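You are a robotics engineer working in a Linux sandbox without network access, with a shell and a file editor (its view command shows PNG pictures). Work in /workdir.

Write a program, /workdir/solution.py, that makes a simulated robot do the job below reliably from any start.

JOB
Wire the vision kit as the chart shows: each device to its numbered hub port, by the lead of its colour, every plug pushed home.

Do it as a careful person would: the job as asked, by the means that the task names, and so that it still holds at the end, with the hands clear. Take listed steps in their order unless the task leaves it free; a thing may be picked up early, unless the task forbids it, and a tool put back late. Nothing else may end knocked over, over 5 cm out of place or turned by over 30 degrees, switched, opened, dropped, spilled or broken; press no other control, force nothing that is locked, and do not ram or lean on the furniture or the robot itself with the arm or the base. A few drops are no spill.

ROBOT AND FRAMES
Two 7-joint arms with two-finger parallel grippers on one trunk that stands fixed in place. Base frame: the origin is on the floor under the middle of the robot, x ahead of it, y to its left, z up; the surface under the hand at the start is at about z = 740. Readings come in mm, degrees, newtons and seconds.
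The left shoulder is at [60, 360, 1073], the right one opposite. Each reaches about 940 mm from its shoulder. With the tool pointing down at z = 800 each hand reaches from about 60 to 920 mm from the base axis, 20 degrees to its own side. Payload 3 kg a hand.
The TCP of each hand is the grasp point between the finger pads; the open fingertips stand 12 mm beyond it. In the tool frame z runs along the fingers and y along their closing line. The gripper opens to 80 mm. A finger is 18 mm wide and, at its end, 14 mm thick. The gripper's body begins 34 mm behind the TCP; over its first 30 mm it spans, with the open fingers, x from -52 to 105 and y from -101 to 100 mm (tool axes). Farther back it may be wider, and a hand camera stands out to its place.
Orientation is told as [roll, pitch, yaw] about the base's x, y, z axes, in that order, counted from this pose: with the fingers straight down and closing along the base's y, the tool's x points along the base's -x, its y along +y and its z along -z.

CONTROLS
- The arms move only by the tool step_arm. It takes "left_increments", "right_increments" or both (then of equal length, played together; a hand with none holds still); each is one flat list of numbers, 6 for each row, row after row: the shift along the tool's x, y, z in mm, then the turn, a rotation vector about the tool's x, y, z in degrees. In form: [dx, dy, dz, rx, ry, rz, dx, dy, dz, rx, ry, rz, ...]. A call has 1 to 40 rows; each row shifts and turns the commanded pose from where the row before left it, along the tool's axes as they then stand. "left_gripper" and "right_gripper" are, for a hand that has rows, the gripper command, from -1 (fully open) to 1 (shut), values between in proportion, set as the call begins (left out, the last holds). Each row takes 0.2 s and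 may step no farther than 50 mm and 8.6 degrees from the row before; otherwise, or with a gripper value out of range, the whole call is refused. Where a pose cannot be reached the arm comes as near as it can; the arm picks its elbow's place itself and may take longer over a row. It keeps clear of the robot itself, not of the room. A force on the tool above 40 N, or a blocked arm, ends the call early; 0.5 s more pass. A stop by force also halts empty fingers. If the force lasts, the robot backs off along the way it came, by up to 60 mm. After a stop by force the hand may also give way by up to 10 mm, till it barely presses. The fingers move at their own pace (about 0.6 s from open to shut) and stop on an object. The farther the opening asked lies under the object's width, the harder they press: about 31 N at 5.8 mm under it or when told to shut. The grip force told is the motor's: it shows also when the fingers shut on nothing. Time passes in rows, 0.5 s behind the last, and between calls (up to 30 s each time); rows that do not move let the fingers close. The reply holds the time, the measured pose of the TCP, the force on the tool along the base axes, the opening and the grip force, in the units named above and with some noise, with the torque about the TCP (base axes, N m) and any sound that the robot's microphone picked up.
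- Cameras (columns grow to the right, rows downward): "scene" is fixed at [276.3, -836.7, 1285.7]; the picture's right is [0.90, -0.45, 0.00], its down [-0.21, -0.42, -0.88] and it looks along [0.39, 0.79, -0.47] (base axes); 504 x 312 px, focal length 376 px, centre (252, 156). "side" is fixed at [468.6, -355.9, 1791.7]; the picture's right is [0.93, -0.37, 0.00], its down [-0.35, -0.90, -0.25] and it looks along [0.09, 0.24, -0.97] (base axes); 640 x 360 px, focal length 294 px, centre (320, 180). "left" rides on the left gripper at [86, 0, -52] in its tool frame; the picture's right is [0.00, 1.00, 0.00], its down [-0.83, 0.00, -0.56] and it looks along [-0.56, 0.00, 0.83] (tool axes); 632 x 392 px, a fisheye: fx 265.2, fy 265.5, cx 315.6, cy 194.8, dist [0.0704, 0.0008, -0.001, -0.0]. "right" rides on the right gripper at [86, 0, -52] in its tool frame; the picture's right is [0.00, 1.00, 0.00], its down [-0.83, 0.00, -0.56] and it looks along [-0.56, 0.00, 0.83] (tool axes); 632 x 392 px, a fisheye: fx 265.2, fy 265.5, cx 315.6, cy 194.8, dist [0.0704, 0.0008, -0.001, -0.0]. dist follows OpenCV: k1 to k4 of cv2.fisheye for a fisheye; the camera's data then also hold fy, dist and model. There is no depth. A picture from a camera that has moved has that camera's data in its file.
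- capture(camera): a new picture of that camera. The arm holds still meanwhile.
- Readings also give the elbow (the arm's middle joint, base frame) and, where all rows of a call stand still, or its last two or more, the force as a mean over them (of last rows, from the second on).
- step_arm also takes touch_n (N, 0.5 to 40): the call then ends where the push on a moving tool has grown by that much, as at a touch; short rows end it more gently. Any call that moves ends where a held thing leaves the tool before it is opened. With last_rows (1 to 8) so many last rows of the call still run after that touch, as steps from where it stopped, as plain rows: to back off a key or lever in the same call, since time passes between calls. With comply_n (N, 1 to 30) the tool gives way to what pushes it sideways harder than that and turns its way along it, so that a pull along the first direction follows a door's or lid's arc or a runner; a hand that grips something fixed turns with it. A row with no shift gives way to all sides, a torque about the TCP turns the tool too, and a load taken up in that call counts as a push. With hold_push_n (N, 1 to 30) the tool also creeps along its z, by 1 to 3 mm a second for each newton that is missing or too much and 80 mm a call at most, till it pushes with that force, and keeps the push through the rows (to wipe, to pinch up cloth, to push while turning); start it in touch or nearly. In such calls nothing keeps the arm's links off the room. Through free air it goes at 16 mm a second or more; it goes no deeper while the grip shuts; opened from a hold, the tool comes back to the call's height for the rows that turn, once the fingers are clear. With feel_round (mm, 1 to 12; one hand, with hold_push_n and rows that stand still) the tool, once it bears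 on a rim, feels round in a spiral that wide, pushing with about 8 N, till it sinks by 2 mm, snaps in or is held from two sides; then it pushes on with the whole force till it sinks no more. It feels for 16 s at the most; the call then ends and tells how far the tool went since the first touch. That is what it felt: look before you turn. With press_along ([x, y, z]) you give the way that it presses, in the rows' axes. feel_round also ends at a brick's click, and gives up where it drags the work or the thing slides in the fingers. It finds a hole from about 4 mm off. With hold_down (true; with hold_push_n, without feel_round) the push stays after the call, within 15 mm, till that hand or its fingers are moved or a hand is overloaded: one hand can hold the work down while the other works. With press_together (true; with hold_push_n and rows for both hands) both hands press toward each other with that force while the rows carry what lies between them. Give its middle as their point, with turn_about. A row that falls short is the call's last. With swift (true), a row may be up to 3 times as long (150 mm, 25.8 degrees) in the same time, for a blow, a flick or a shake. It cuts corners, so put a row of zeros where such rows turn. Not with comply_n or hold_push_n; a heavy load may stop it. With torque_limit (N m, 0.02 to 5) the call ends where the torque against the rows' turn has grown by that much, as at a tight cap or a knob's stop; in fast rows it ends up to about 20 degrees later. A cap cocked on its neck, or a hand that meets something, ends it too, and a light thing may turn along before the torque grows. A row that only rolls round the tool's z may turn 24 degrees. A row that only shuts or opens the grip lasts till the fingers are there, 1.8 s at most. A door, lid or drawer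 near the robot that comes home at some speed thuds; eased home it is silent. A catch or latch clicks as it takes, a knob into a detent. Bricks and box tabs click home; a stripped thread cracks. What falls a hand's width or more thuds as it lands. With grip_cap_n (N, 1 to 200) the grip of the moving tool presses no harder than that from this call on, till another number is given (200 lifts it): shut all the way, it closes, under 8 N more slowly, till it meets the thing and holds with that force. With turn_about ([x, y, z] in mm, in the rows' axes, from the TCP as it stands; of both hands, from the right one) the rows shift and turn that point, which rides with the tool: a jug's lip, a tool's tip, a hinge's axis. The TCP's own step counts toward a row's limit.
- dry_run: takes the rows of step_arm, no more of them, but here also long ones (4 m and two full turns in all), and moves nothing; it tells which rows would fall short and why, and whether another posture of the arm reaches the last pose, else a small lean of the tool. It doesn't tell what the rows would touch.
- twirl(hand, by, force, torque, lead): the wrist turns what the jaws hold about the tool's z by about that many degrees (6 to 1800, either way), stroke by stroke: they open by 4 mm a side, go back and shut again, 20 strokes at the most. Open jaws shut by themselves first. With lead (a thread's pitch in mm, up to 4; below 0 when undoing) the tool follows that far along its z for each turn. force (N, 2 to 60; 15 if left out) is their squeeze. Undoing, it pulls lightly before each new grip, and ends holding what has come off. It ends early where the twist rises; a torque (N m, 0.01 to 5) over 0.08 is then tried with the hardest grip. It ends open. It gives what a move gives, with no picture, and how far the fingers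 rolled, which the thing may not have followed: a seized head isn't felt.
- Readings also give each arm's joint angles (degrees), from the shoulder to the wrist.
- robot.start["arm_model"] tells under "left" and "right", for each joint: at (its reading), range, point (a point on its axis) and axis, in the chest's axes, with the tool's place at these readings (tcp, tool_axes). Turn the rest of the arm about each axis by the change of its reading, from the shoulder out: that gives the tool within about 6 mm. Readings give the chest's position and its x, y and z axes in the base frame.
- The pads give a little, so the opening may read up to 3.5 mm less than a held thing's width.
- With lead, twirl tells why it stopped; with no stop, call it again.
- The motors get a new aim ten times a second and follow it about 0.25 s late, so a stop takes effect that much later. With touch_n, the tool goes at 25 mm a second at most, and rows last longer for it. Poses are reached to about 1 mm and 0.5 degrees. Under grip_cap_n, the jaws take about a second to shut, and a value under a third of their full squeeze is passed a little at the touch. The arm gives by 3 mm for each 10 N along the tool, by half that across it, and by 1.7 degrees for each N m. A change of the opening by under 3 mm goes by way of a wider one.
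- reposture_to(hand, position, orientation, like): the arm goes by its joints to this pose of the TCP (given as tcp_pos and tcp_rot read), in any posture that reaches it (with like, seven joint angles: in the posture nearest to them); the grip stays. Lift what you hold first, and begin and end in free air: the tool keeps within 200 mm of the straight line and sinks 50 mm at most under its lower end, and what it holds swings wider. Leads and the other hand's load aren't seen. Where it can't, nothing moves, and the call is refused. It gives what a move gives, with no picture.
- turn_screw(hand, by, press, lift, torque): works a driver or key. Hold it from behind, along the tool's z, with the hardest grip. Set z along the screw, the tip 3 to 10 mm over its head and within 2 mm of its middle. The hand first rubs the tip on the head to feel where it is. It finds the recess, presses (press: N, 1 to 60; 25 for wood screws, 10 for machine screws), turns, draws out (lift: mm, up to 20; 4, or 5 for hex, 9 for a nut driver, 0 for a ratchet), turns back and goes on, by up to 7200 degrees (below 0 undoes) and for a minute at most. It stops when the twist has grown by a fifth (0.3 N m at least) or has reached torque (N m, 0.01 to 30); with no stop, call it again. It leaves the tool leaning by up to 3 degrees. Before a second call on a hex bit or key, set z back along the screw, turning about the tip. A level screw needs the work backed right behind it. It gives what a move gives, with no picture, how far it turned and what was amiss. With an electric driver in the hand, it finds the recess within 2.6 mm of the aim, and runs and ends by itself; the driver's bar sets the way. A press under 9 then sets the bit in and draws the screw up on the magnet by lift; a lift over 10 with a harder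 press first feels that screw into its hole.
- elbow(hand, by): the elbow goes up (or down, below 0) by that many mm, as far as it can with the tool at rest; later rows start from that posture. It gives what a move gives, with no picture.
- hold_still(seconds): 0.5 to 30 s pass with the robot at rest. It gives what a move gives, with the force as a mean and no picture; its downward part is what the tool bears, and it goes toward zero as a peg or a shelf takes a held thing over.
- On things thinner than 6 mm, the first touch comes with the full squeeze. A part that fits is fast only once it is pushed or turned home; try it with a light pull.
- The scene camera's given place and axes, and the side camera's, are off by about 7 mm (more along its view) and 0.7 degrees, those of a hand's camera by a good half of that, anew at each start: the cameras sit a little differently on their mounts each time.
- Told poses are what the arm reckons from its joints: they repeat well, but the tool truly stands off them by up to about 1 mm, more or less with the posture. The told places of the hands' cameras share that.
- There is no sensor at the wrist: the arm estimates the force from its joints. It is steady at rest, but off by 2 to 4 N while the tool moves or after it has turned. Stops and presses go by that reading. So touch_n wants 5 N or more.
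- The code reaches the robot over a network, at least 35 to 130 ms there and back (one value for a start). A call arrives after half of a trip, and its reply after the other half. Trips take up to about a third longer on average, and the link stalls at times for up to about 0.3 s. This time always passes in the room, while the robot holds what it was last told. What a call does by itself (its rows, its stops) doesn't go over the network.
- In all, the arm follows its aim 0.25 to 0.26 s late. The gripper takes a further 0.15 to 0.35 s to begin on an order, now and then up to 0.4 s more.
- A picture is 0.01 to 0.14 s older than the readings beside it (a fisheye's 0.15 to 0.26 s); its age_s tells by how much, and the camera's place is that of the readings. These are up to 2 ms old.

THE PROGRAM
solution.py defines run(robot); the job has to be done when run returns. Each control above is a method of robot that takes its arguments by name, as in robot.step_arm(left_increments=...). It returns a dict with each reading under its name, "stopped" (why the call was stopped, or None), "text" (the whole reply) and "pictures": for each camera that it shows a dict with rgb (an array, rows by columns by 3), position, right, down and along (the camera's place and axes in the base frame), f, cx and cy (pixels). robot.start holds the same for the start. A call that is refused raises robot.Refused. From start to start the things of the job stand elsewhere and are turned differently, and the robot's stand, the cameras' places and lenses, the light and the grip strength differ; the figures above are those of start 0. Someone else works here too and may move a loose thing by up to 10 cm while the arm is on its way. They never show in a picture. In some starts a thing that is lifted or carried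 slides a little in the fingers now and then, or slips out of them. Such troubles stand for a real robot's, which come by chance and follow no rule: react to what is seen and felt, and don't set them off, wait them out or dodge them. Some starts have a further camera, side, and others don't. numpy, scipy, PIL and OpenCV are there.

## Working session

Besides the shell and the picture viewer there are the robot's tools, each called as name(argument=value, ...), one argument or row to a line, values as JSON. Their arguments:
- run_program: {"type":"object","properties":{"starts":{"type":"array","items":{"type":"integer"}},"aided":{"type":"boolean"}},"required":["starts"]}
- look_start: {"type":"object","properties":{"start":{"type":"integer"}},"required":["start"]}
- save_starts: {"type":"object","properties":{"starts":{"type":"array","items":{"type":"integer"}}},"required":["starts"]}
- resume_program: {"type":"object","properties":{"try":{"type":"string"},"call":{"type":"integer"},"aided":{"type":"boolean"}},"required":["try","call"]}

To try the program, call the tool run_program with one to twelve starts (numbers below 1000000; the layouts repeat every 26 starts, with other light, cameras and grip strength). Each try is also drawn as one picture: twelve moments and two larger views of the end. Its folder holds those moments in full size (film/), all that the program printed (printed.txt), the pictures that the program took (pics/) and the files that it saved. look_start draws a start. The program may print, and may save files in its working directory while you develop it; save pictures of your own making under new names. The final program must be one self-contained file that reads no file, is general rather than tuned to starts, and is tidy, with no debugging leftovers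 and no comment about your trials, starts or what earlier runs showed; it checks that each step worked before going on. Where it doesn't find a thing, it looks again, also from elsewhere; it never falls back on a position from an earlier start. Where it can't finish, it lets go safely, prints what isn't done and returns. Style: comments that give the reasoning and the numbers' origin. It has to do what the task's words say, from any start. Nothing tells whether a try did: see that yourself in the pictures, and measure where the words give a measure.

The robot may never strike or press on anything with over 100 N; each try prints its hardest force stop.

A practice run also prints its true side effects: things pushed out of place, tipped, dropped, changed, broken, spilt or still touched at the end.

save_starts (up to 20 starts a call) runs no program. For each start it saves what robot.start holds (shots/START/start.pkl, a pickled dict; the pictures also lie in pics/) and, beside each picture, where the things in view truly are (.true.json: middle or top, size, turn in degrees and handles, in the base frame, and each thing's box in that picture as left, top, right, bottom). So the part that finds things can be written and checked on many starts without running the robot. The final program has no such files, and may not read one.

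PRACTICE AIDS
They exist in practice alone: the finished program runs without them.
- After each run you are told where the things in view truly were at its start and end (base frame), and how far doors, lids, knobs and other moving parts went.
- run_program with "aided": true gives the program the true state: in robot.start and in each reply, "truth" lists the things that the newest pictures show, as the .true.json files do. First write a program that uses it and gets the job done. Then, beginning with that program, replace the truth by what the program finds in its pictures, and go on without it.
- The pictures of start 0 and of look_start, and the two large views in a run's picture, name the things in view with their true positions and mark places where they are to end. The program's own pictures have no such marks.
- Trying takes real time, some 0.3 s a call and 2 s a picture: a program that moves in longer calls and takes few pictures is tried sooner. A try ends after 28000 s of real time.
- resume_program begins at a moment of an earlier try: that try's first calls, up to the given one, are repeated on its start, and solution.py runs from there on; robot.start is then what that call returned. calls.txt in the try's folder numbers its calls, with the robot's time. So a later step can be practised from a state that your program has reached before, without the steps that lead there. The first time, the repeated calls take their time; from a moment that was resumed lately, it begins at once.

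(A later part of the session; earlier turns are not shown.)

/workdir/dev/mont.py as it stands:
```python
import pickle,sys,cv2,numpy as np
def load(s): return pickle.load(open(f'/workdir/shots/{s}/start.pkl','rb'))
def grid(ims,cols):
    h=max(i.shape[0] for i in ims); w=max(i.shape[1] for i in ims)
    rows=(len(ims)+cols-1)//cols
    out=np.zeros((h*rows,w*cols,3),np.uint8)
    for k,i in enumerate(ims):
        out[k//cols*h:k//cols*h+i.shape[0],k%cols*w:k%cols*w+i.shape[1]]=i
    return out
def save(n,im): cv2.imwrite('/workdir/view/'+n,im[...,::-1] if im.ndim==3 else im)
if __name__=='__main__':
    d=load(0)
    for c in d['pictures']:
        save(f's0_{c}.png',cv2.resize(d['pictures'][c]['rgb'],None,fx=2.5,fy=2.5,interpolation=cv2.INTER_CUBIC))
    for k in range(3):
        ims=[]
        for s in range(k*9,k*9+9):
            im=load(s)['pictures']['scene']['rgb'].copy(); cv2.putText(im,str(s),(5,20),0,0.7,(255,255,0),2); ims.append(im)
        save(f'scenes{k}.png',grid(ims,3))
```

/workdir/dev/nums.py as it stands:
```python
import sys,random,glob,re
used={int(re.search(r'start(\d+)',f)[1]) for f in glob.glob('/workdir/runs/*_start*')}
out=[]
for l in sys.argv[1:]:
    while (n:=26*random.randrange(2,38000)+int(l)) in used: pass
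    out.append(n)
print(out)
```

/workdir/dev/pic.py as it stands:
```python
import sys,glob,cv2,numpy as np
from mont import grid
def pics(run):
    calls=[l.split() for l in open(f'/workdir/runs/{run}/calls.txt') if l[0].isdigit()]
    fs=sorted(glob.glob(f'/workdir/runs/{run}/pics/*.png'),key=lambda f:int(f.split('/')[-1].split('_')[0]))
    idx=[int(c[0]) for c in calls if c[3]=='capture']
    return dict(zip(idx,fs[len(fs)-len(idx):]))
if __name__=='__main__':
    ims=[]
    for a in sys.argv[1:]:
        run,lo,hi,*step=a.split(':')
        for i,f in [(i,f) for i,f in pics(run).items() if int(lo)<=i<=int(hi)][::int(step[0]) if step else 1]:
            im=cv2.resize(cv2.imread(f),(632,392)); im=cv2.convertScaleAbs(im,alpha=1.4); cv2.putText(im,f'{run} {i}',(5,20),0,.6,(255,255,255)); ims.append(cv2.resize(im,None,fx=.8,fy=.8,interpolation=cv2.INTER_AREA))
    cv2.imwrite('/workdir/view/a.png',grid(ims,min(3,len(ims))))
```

View /workdir/view/blue.png

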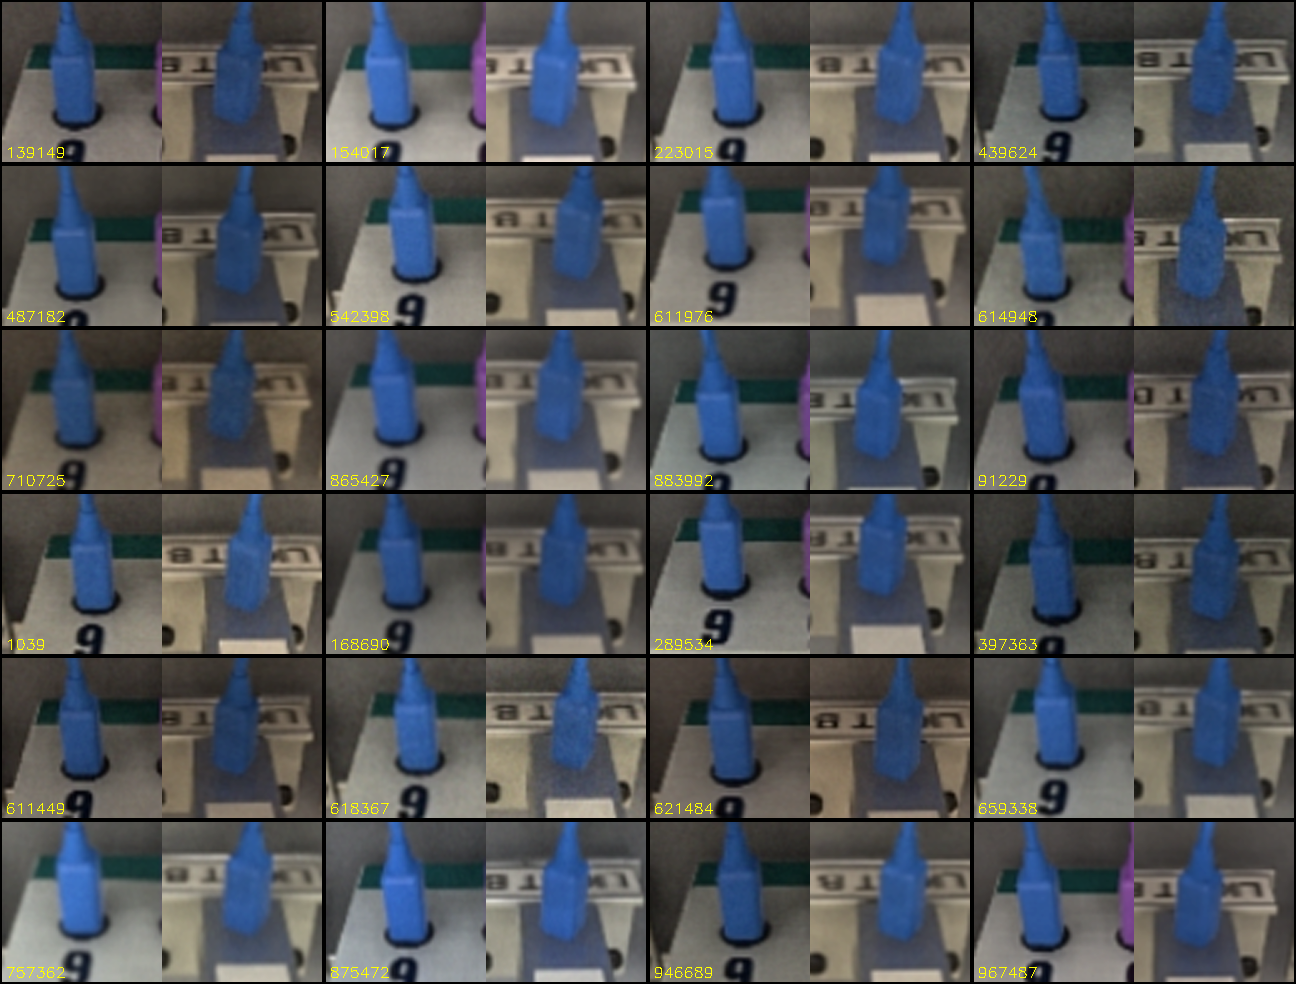

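View /workdir/view/a.png

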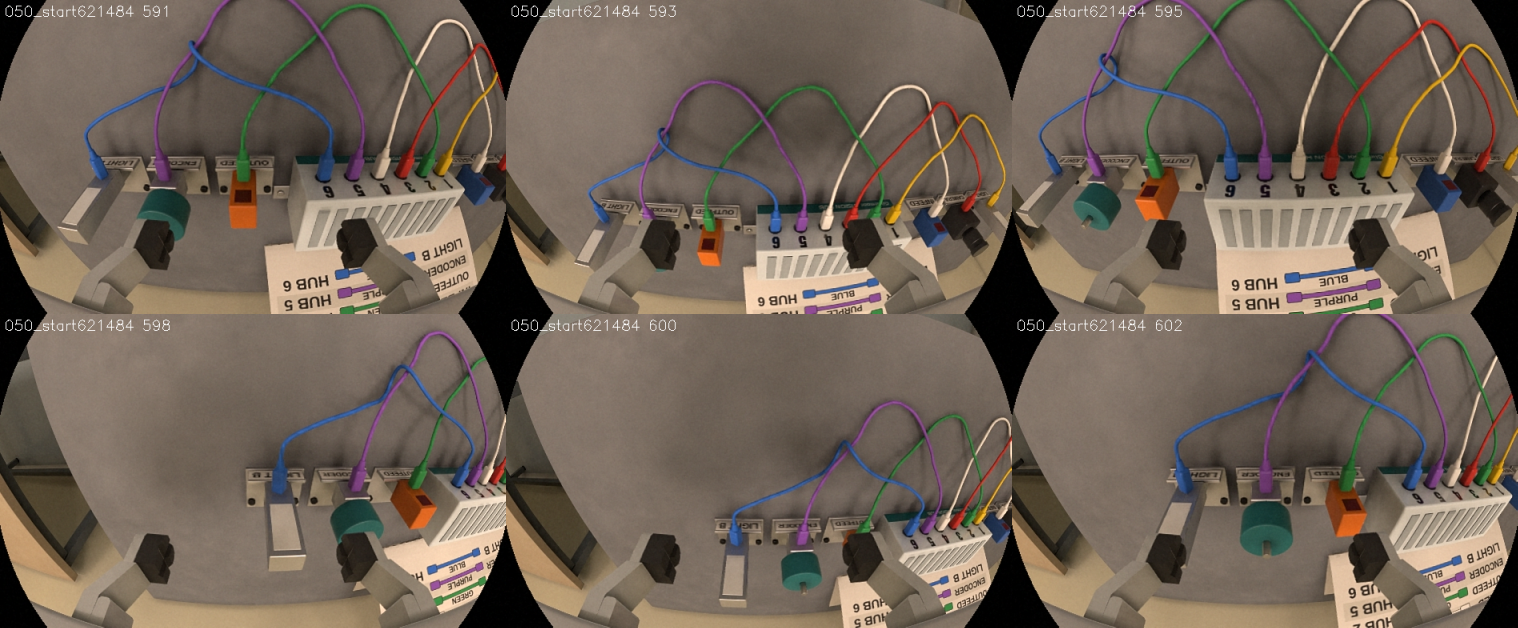

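```bash
cd /workdir/dev; python3 nums.py 10 11; cat > line.py <<'E'
import sys,json,numpy as np
from pic import pics
# the hover pictures (camera low over the table) tell where each grasp was made
for run in sys.argv[1:]:
    out=[]
    for i,f in pics(run).items():
        j=json.load(open(f[:-3]+'json')); R=np.array([j['right'],j['down'],j['along']]).T
        M=np.array([[0,1,0],[-.83,0,-.56],[-.56,0,.83]]).T
        T=R@M.T; tcp=np.array(j['position'])-T@[86,0,-52]
        if i>30 and tcp[2]<885: out.append((i,*np.round(tcp).astype(int).tolist()))
    print(run,len(out),'grasps/low looks; at seated plugs:',[o[0] for o in out if o[3]>850 and o[1]>715])
    if len(sys.argv)<5: print(out)
E
python3 line.py $(cd ../runs; ls -d 049_* 050_*); python3 line.py 049_start91229 050_start621484 050_start757362
```

```text
[254732, 152761]
049_start139149 19 grasps/low looks; at seated plugs: []
049_start154017 20 grasps/low looks; at seated plugs: [415]
049_start223015 23 grasps/low looks; at seated plugs: []
049_start439624 19 grasps/low looks; at seated plugs: []
049_start487182 19 grasps/low looks; at seated plugs: []
049_start542398 19 grasps/low looks; at seated plugs: []
049_start611976 18 grasps/low looks; at seated plugs: []
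049_start614948 19 grasps/low looks; at seated plugs: []
049_start710725 17 grasps/low looks; at seated plugs: []
049_start865427 16 grasps/low looks; at seated plugs: []
049_start883992 17 grasps/low looks; at seated plugs: []
049_start91229 25 grasps/low looks; at seated plugs: []
050_start1039 20 grasps/low looks; at seated plugs: []
050_start168690 18 grasps/low looks; at seated plugs: []
050_start289534 17 grasps/low looks; at seated plugs: []
050_start397363 20 grasps/low looks; at seated plugs: []
050_start611449 17 grasps/low looks; at seated plugs: []
050_start618367 19 grasps/low looks; at seated plugs: []
050_start621484 28 grasps/low looks; at seated plugs: [487]
050_start659338 21 grasps/low looks; at seated plugs: []
050_start757362 26 grasps/low looks; at seated plugs: [315, 325, 334]
050_start875472 18 grasps/low looks; at seated plugs: []
050_start946689 19 grasps/low looks; at seated plugs: []
050_start967487 16 grasps/low looks; at seated plugs: []
049_start91229 25 grasps/low looks; at seated plugs: []
[(63, 622, -338, 828), (70, 539, -584, 754), (92, 581, -105, 830), (99, 540, 486, 756), (144, 613, -191, 854), (168, 529, -202, 863), (176, 533, 205, 770), (202, 692, 114, 833), (219, 605, 18, 838), (237, 631, 16, 832), (254, 674, 180, 832), (278, 678, -83, 828), (296, 651, -73, 829), (315, 683, -60, 847), (333, 727, -133, 831), (351, 674, -314, 830), (368, 718, -287, 830), (386, 744, 251, 832), (409, 592, 5, 830), (427, 632, 94, 831), (445, 645, 160, 831), (462, 703, 426, 832), (485, 646, 264, 832), (503, 719, -574, 830), (526, 619, -354, 831)]
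050_start621484 28 grasps/low looks; at seated plugs: [487]
[(63, 516, -350, 829), (70, 535, -474, 754), (96, 521, -67, 830), (103, 538, 485, 755), (117, 650, -370, 829), (132, 651, -369, 829), (147, 712, -181, 830), (165, 676, -166, 832), (173, 540, -584, 757), (214, 724, -93, 830), (240, 609, 159, 832), (258, 676, 33, 829), (276, 684, -88, 832), (295, 703, 10, 830), (312, 655, -7, 831), (341, 552, -281, 829), (348, 535, -474, 755), (367, 626, -330, 832), (384, 699, -328, 831), (403, 589, 226, 833), (426, 613, 126, 833), (444, 538, -586, 831), (462, 679, -519, 832), (487, 736, -133, 865), (506, 642, -293, 831), (524, 676, -343, 831), (542, 734, 461, 831), (565, 639, 269, 832)]
050_start757362 26 grasps/low looks; at seated plugs: [315, 325, 334]
[(63, 597, -307, 829), (70, 534, -475, 756), (89, 598, -356, 829), (97, 539, -586, 756), (131, 603, -70, 829), (138, 538, 485, 756), (165, 670, -74, 833), (183, 709, -78, 832), (201, 726, 217, 832), (226, 635, -62, 830), (245, 553, -108, 831), (275, 539, -525, 830), (282, 533, -475, 756), (315, 737, -66, 862), (325, 737, 119, 864), (334, 731, 0, 863), (350, 762, -263, 834), (366, 761, -263, 834), (384, 630, -346, 833), (402, 697, -314, 832), (420, 698, 311, 832), (443, 633, 153, 832), (461, 693, -513, 832), (484, 648, -370, 832), (502, 701, 430, 832), (526, 648, 279, 832)]
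```

```bash
cd /workdir/dev; python3 pic.py 050_start757362:215:312:2
```

```text
(no output)
```

View /workdir/view/a.png

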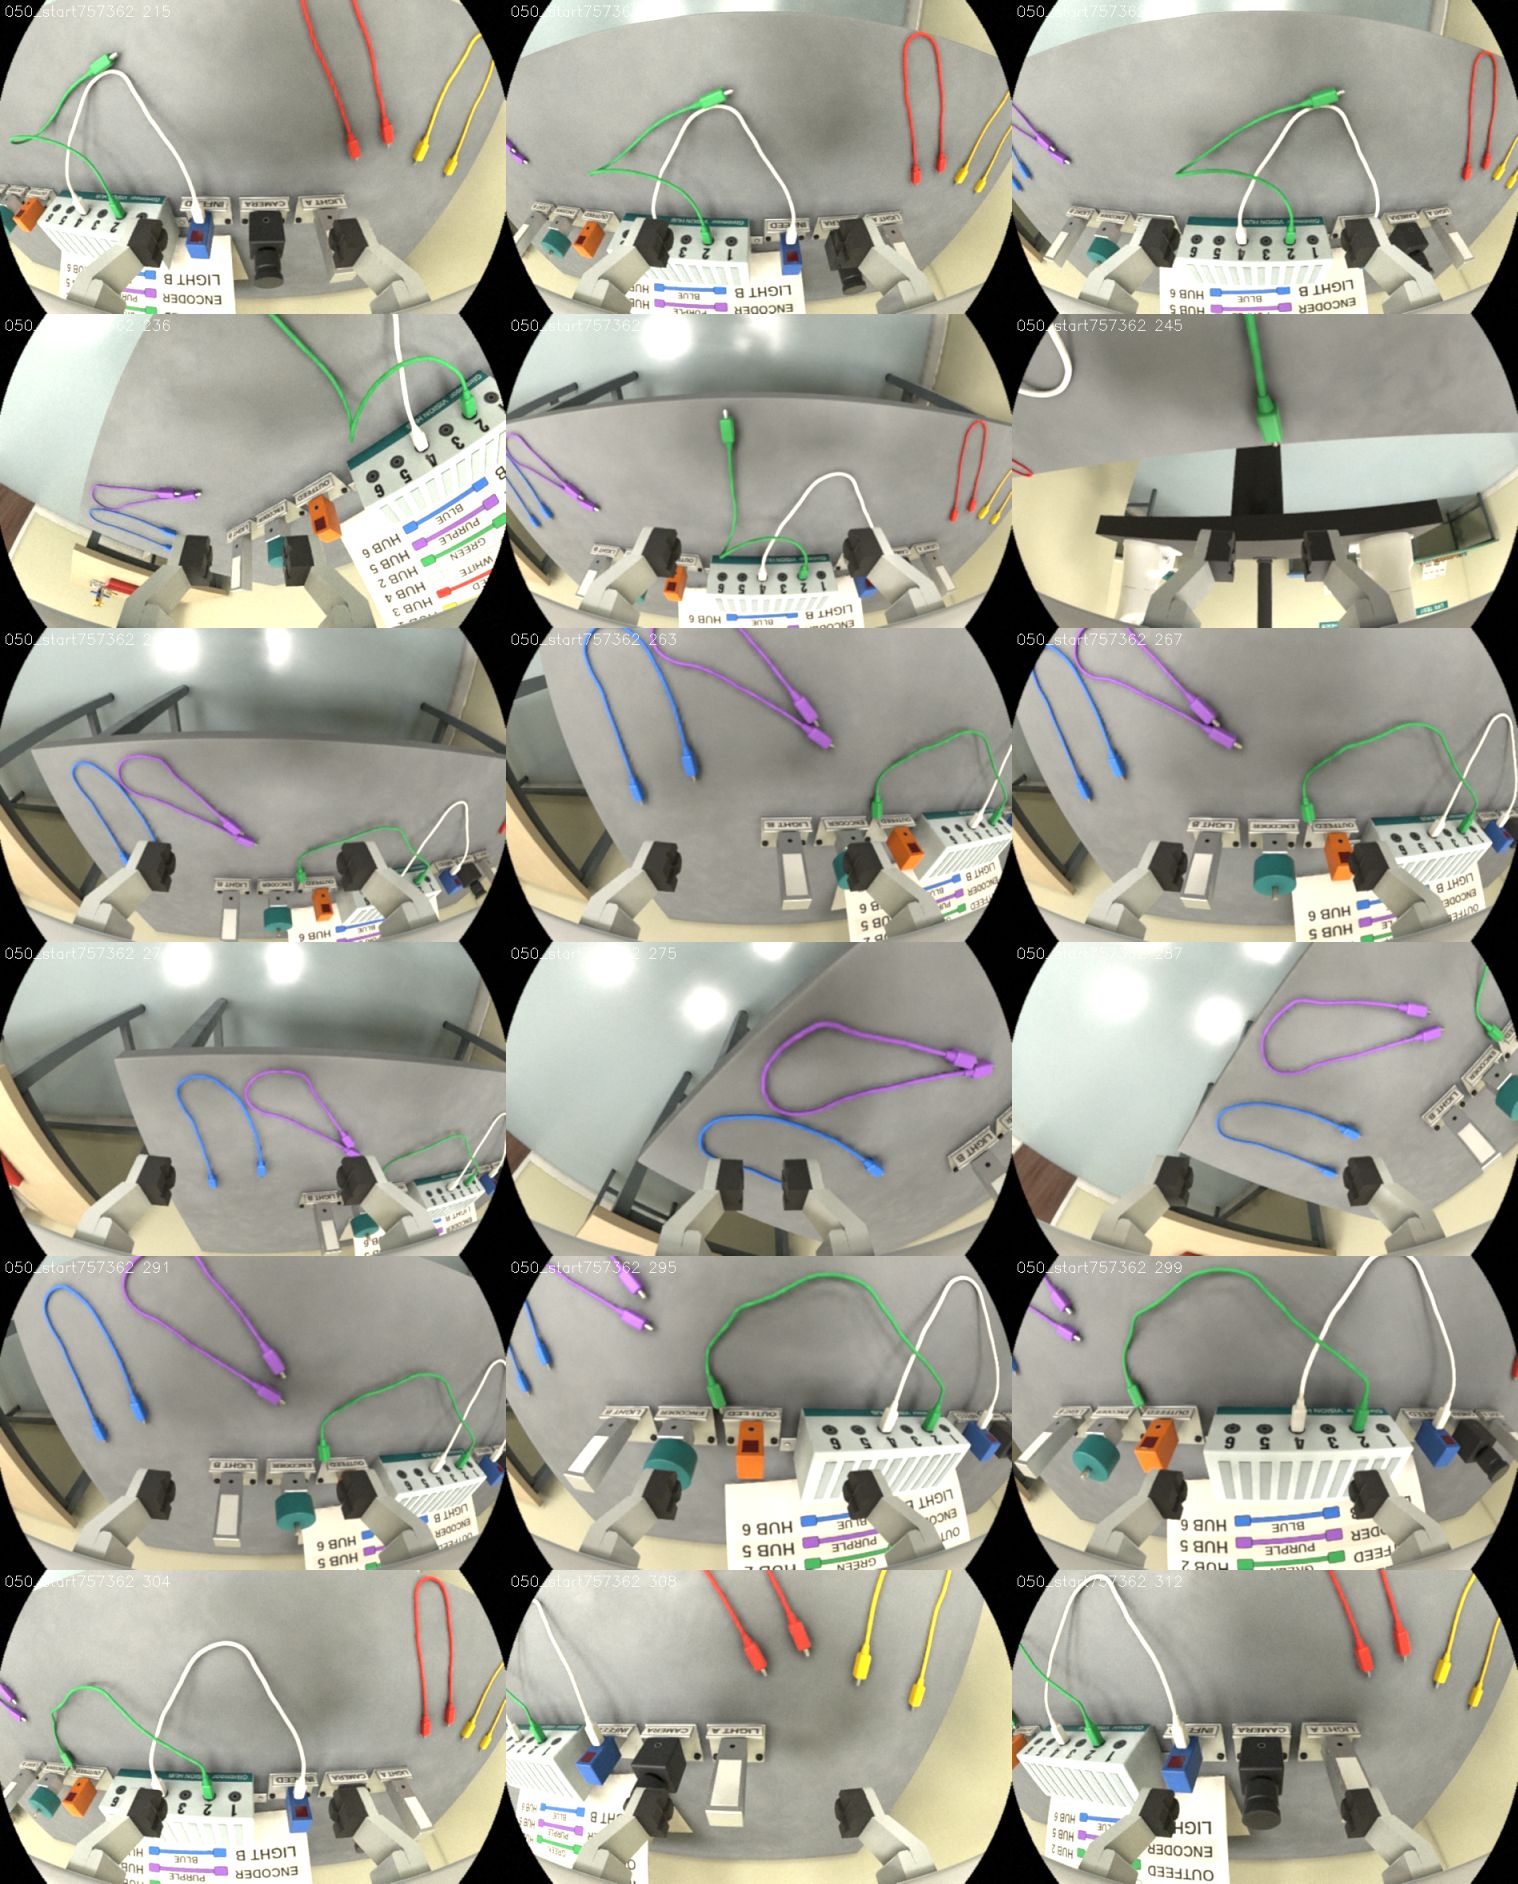

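run_program(
  starts=[254732,152761],
)

```text
start 254732: the program ran to its end; ended at 734 s after 421 calls; force stops 0; side effects: none; picture: runs/051_start254732/film.png
truly, at the start (base frame, mm): yellow lead middle [620.0, -40.0, 743.0]; yellow plug middle [687.0, 57.0, 746.0], turned -47.0 degrees; yellow plug middle [720.0, 22.0, 746.0], turned -47.0 degrees; red lead middle [551.0, 222.0, 743.0]; red plug middle [643.0, 296.0, 746.0], turned -63.0 degrees; red plug middle [665.0, 253.0, 746.0], turned -63.0 degrees; white lead middle [629.0, -153.0, 743.0]; white plug middle [689.0, -51.0, 746.0], turned -42.0 degrees; white plug middle [725.0, -83.0, 746.0], turned -42.0 degrees; green lead middle [489.0, 64.0, 736.0]; green plug middle [601.0, 99.0, 747.0], turned -84.0 degrees; green plug middle [606.0, 52.0, 746.0], turned -84.0 degrees; purple lead middle [654.0, -423.0, 743.0]; purple plug middle [709.0, -318.0, 746.0], turned -40.0 degrees; purple plug middle [746.0, -349.0, 746.0], turned -40.0 degrees; blue lead middle [675.0, -324.0, 743.0]
truly, at the end (base frame, mm): yellow lead middle [684.0, 162.0, 766.0]; yellow plug middle [776.0, 290.0, 785.0], turned -90.0 degrees; yellow plug middle [776.0, 35.0, 785.0], turned -90.0 degrees; red lead middle [679.0, 85.0, 765.0]; red plug middle [776.0, 205.0, 785.0], turned -90.0 degrees; red plug middle [776.0, -33.0, 785.0], turned -90.0 degrees; white lead middle [672.0, 24.0, 761.0]; white plug middle [776.0, 120.0, 785.0], turned -90.0 degrees; white plug middle [776.0, -67.0, 785.0], turned -90.0 degrees; green lead middle [677.0, -108.0, 762.0]; green plug middle [776.0, 1.0, 785.0], turned -90.0 degrees; green plug middle [776.0, -220.0, 785.0], turned -91.0 degrees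; purple lead middle [674.0, -200.0, 762.0]; purple plug middle [776.0, -101.0, 785.0], turned -90.0 degrees; purple plug middle [776.0, -305.0, 785.0], turned -90.0 degrees; blue lead middle [690.0, -251.0, 771.0]
All twelve plugs are home as the chart shows.

start 152761: the program ran to its end; ended at 691 s after 413 calls; force stops 0; side effects: none; picture: runs/051_start152761/film.png
truly, at the start (base frame, mm): yellow lead middle [618.0, -45.0, 744.0]; yellow plug middle [709.0, 31.0, 746.0], turned -63.0 degrees; yellow plug middle [731.0, -12.0, 746.0], turned -63.0 degrees; red lead middle [618.0, 172.0, 743.0]; red plug middle [668.0, 279.0, 746.0], turned -37.0 degrees; red plug middle [707.0, 250.0, 746.0], turned -37.0 degrees; white lead middle [662.0, -229.0, 743.0]; white plug middle [678.0, -113.0, 746.0], turned -20.0 degrees; white plug middle [723.0, -129.0, 746.0], turned -20.0 degrees; green lead middle [549.0, -56.0, 743.0]; green plug middle [576.0, 60.0, 746.0], turned -25.0 degrees; green plug middle [619.0, 39.0, 747.0], turned -24.0 degrees; purple lead middle [591.0, -451.0, 743.0]; purple plug middle [667.0, -361.0, 746.0], turned -52.0 degrees; purple plug middle [696.0, -399.0, 746.0], turned -52.0 degrees; blue lead middle [667.0, -333.0, 743.0]
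truly, at the end (base frame, mm): yellow lead middle [683.0, 108.0, 765.0]; yellow plug middle [776.0, 240.0, 785.0], turned -90.0 degrees; yellow plug middle [776.0, -15.0, 785.0], turned -90.0 degrees; red lead middle [680.0, 35.0, 765.0]; red plug middle [776.0, 155.0, 785.0], turned -90.0 degrees; red plug middle [776.0, -83.0, 785.0], turned -90.0 degrees; white lead middle [672.0, -31.0, 761.0]; white plug middle [776.0, 69.0, 785.0], turned -88.0 degrees; white plug middle [776.0, -117.0, 785.0], turned -90.0 degrees; green lead middle [677.0, -161.0, 763.0]; green plug middle [776.0, -49.0, 785.0], turned -90.0 degrees; green plug middle [776.0, -270.0, 785.0], turned -90.0 degrees; purple lead middle [674.0, -253.0, 763.0]; purple plug middle [775.0, -151.0, 785.0], turned -90.0 degrees; purple plug middle [776.0, -355.0, 785.0], turned -90.0 degrees; blue lead middle [685.0, -305.0, 770.0]
All twelve plugs are home as the chart shows.
```

```bash
cd /workdir/dev; python3 blue.py ../runs/051_*; cd ..; md5sum solution.py runs/049_*/solution.py runs/050_*/solution.py runs/051_*/solution.py | cut -d' ' -f1 | sort | uniq -c; grep -nE '#DEV|\blog\(|open\(|pickle|imwrite|truth' solution.py
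```

```text
     27 539dda518986ebd66fccb2a0e441da86
581:    image = np.log(blur(np.max([v.brightness for v in views], axis=0), 0.7) + 8)
```

View /workdir/view/blue.png

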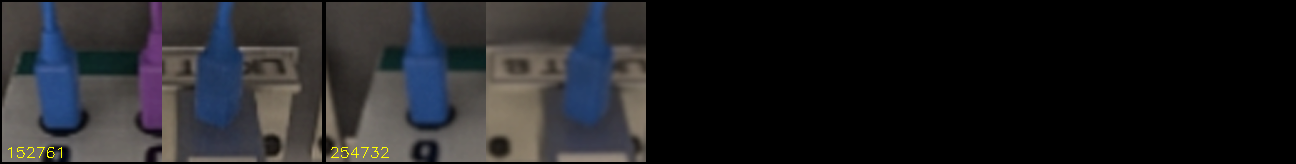

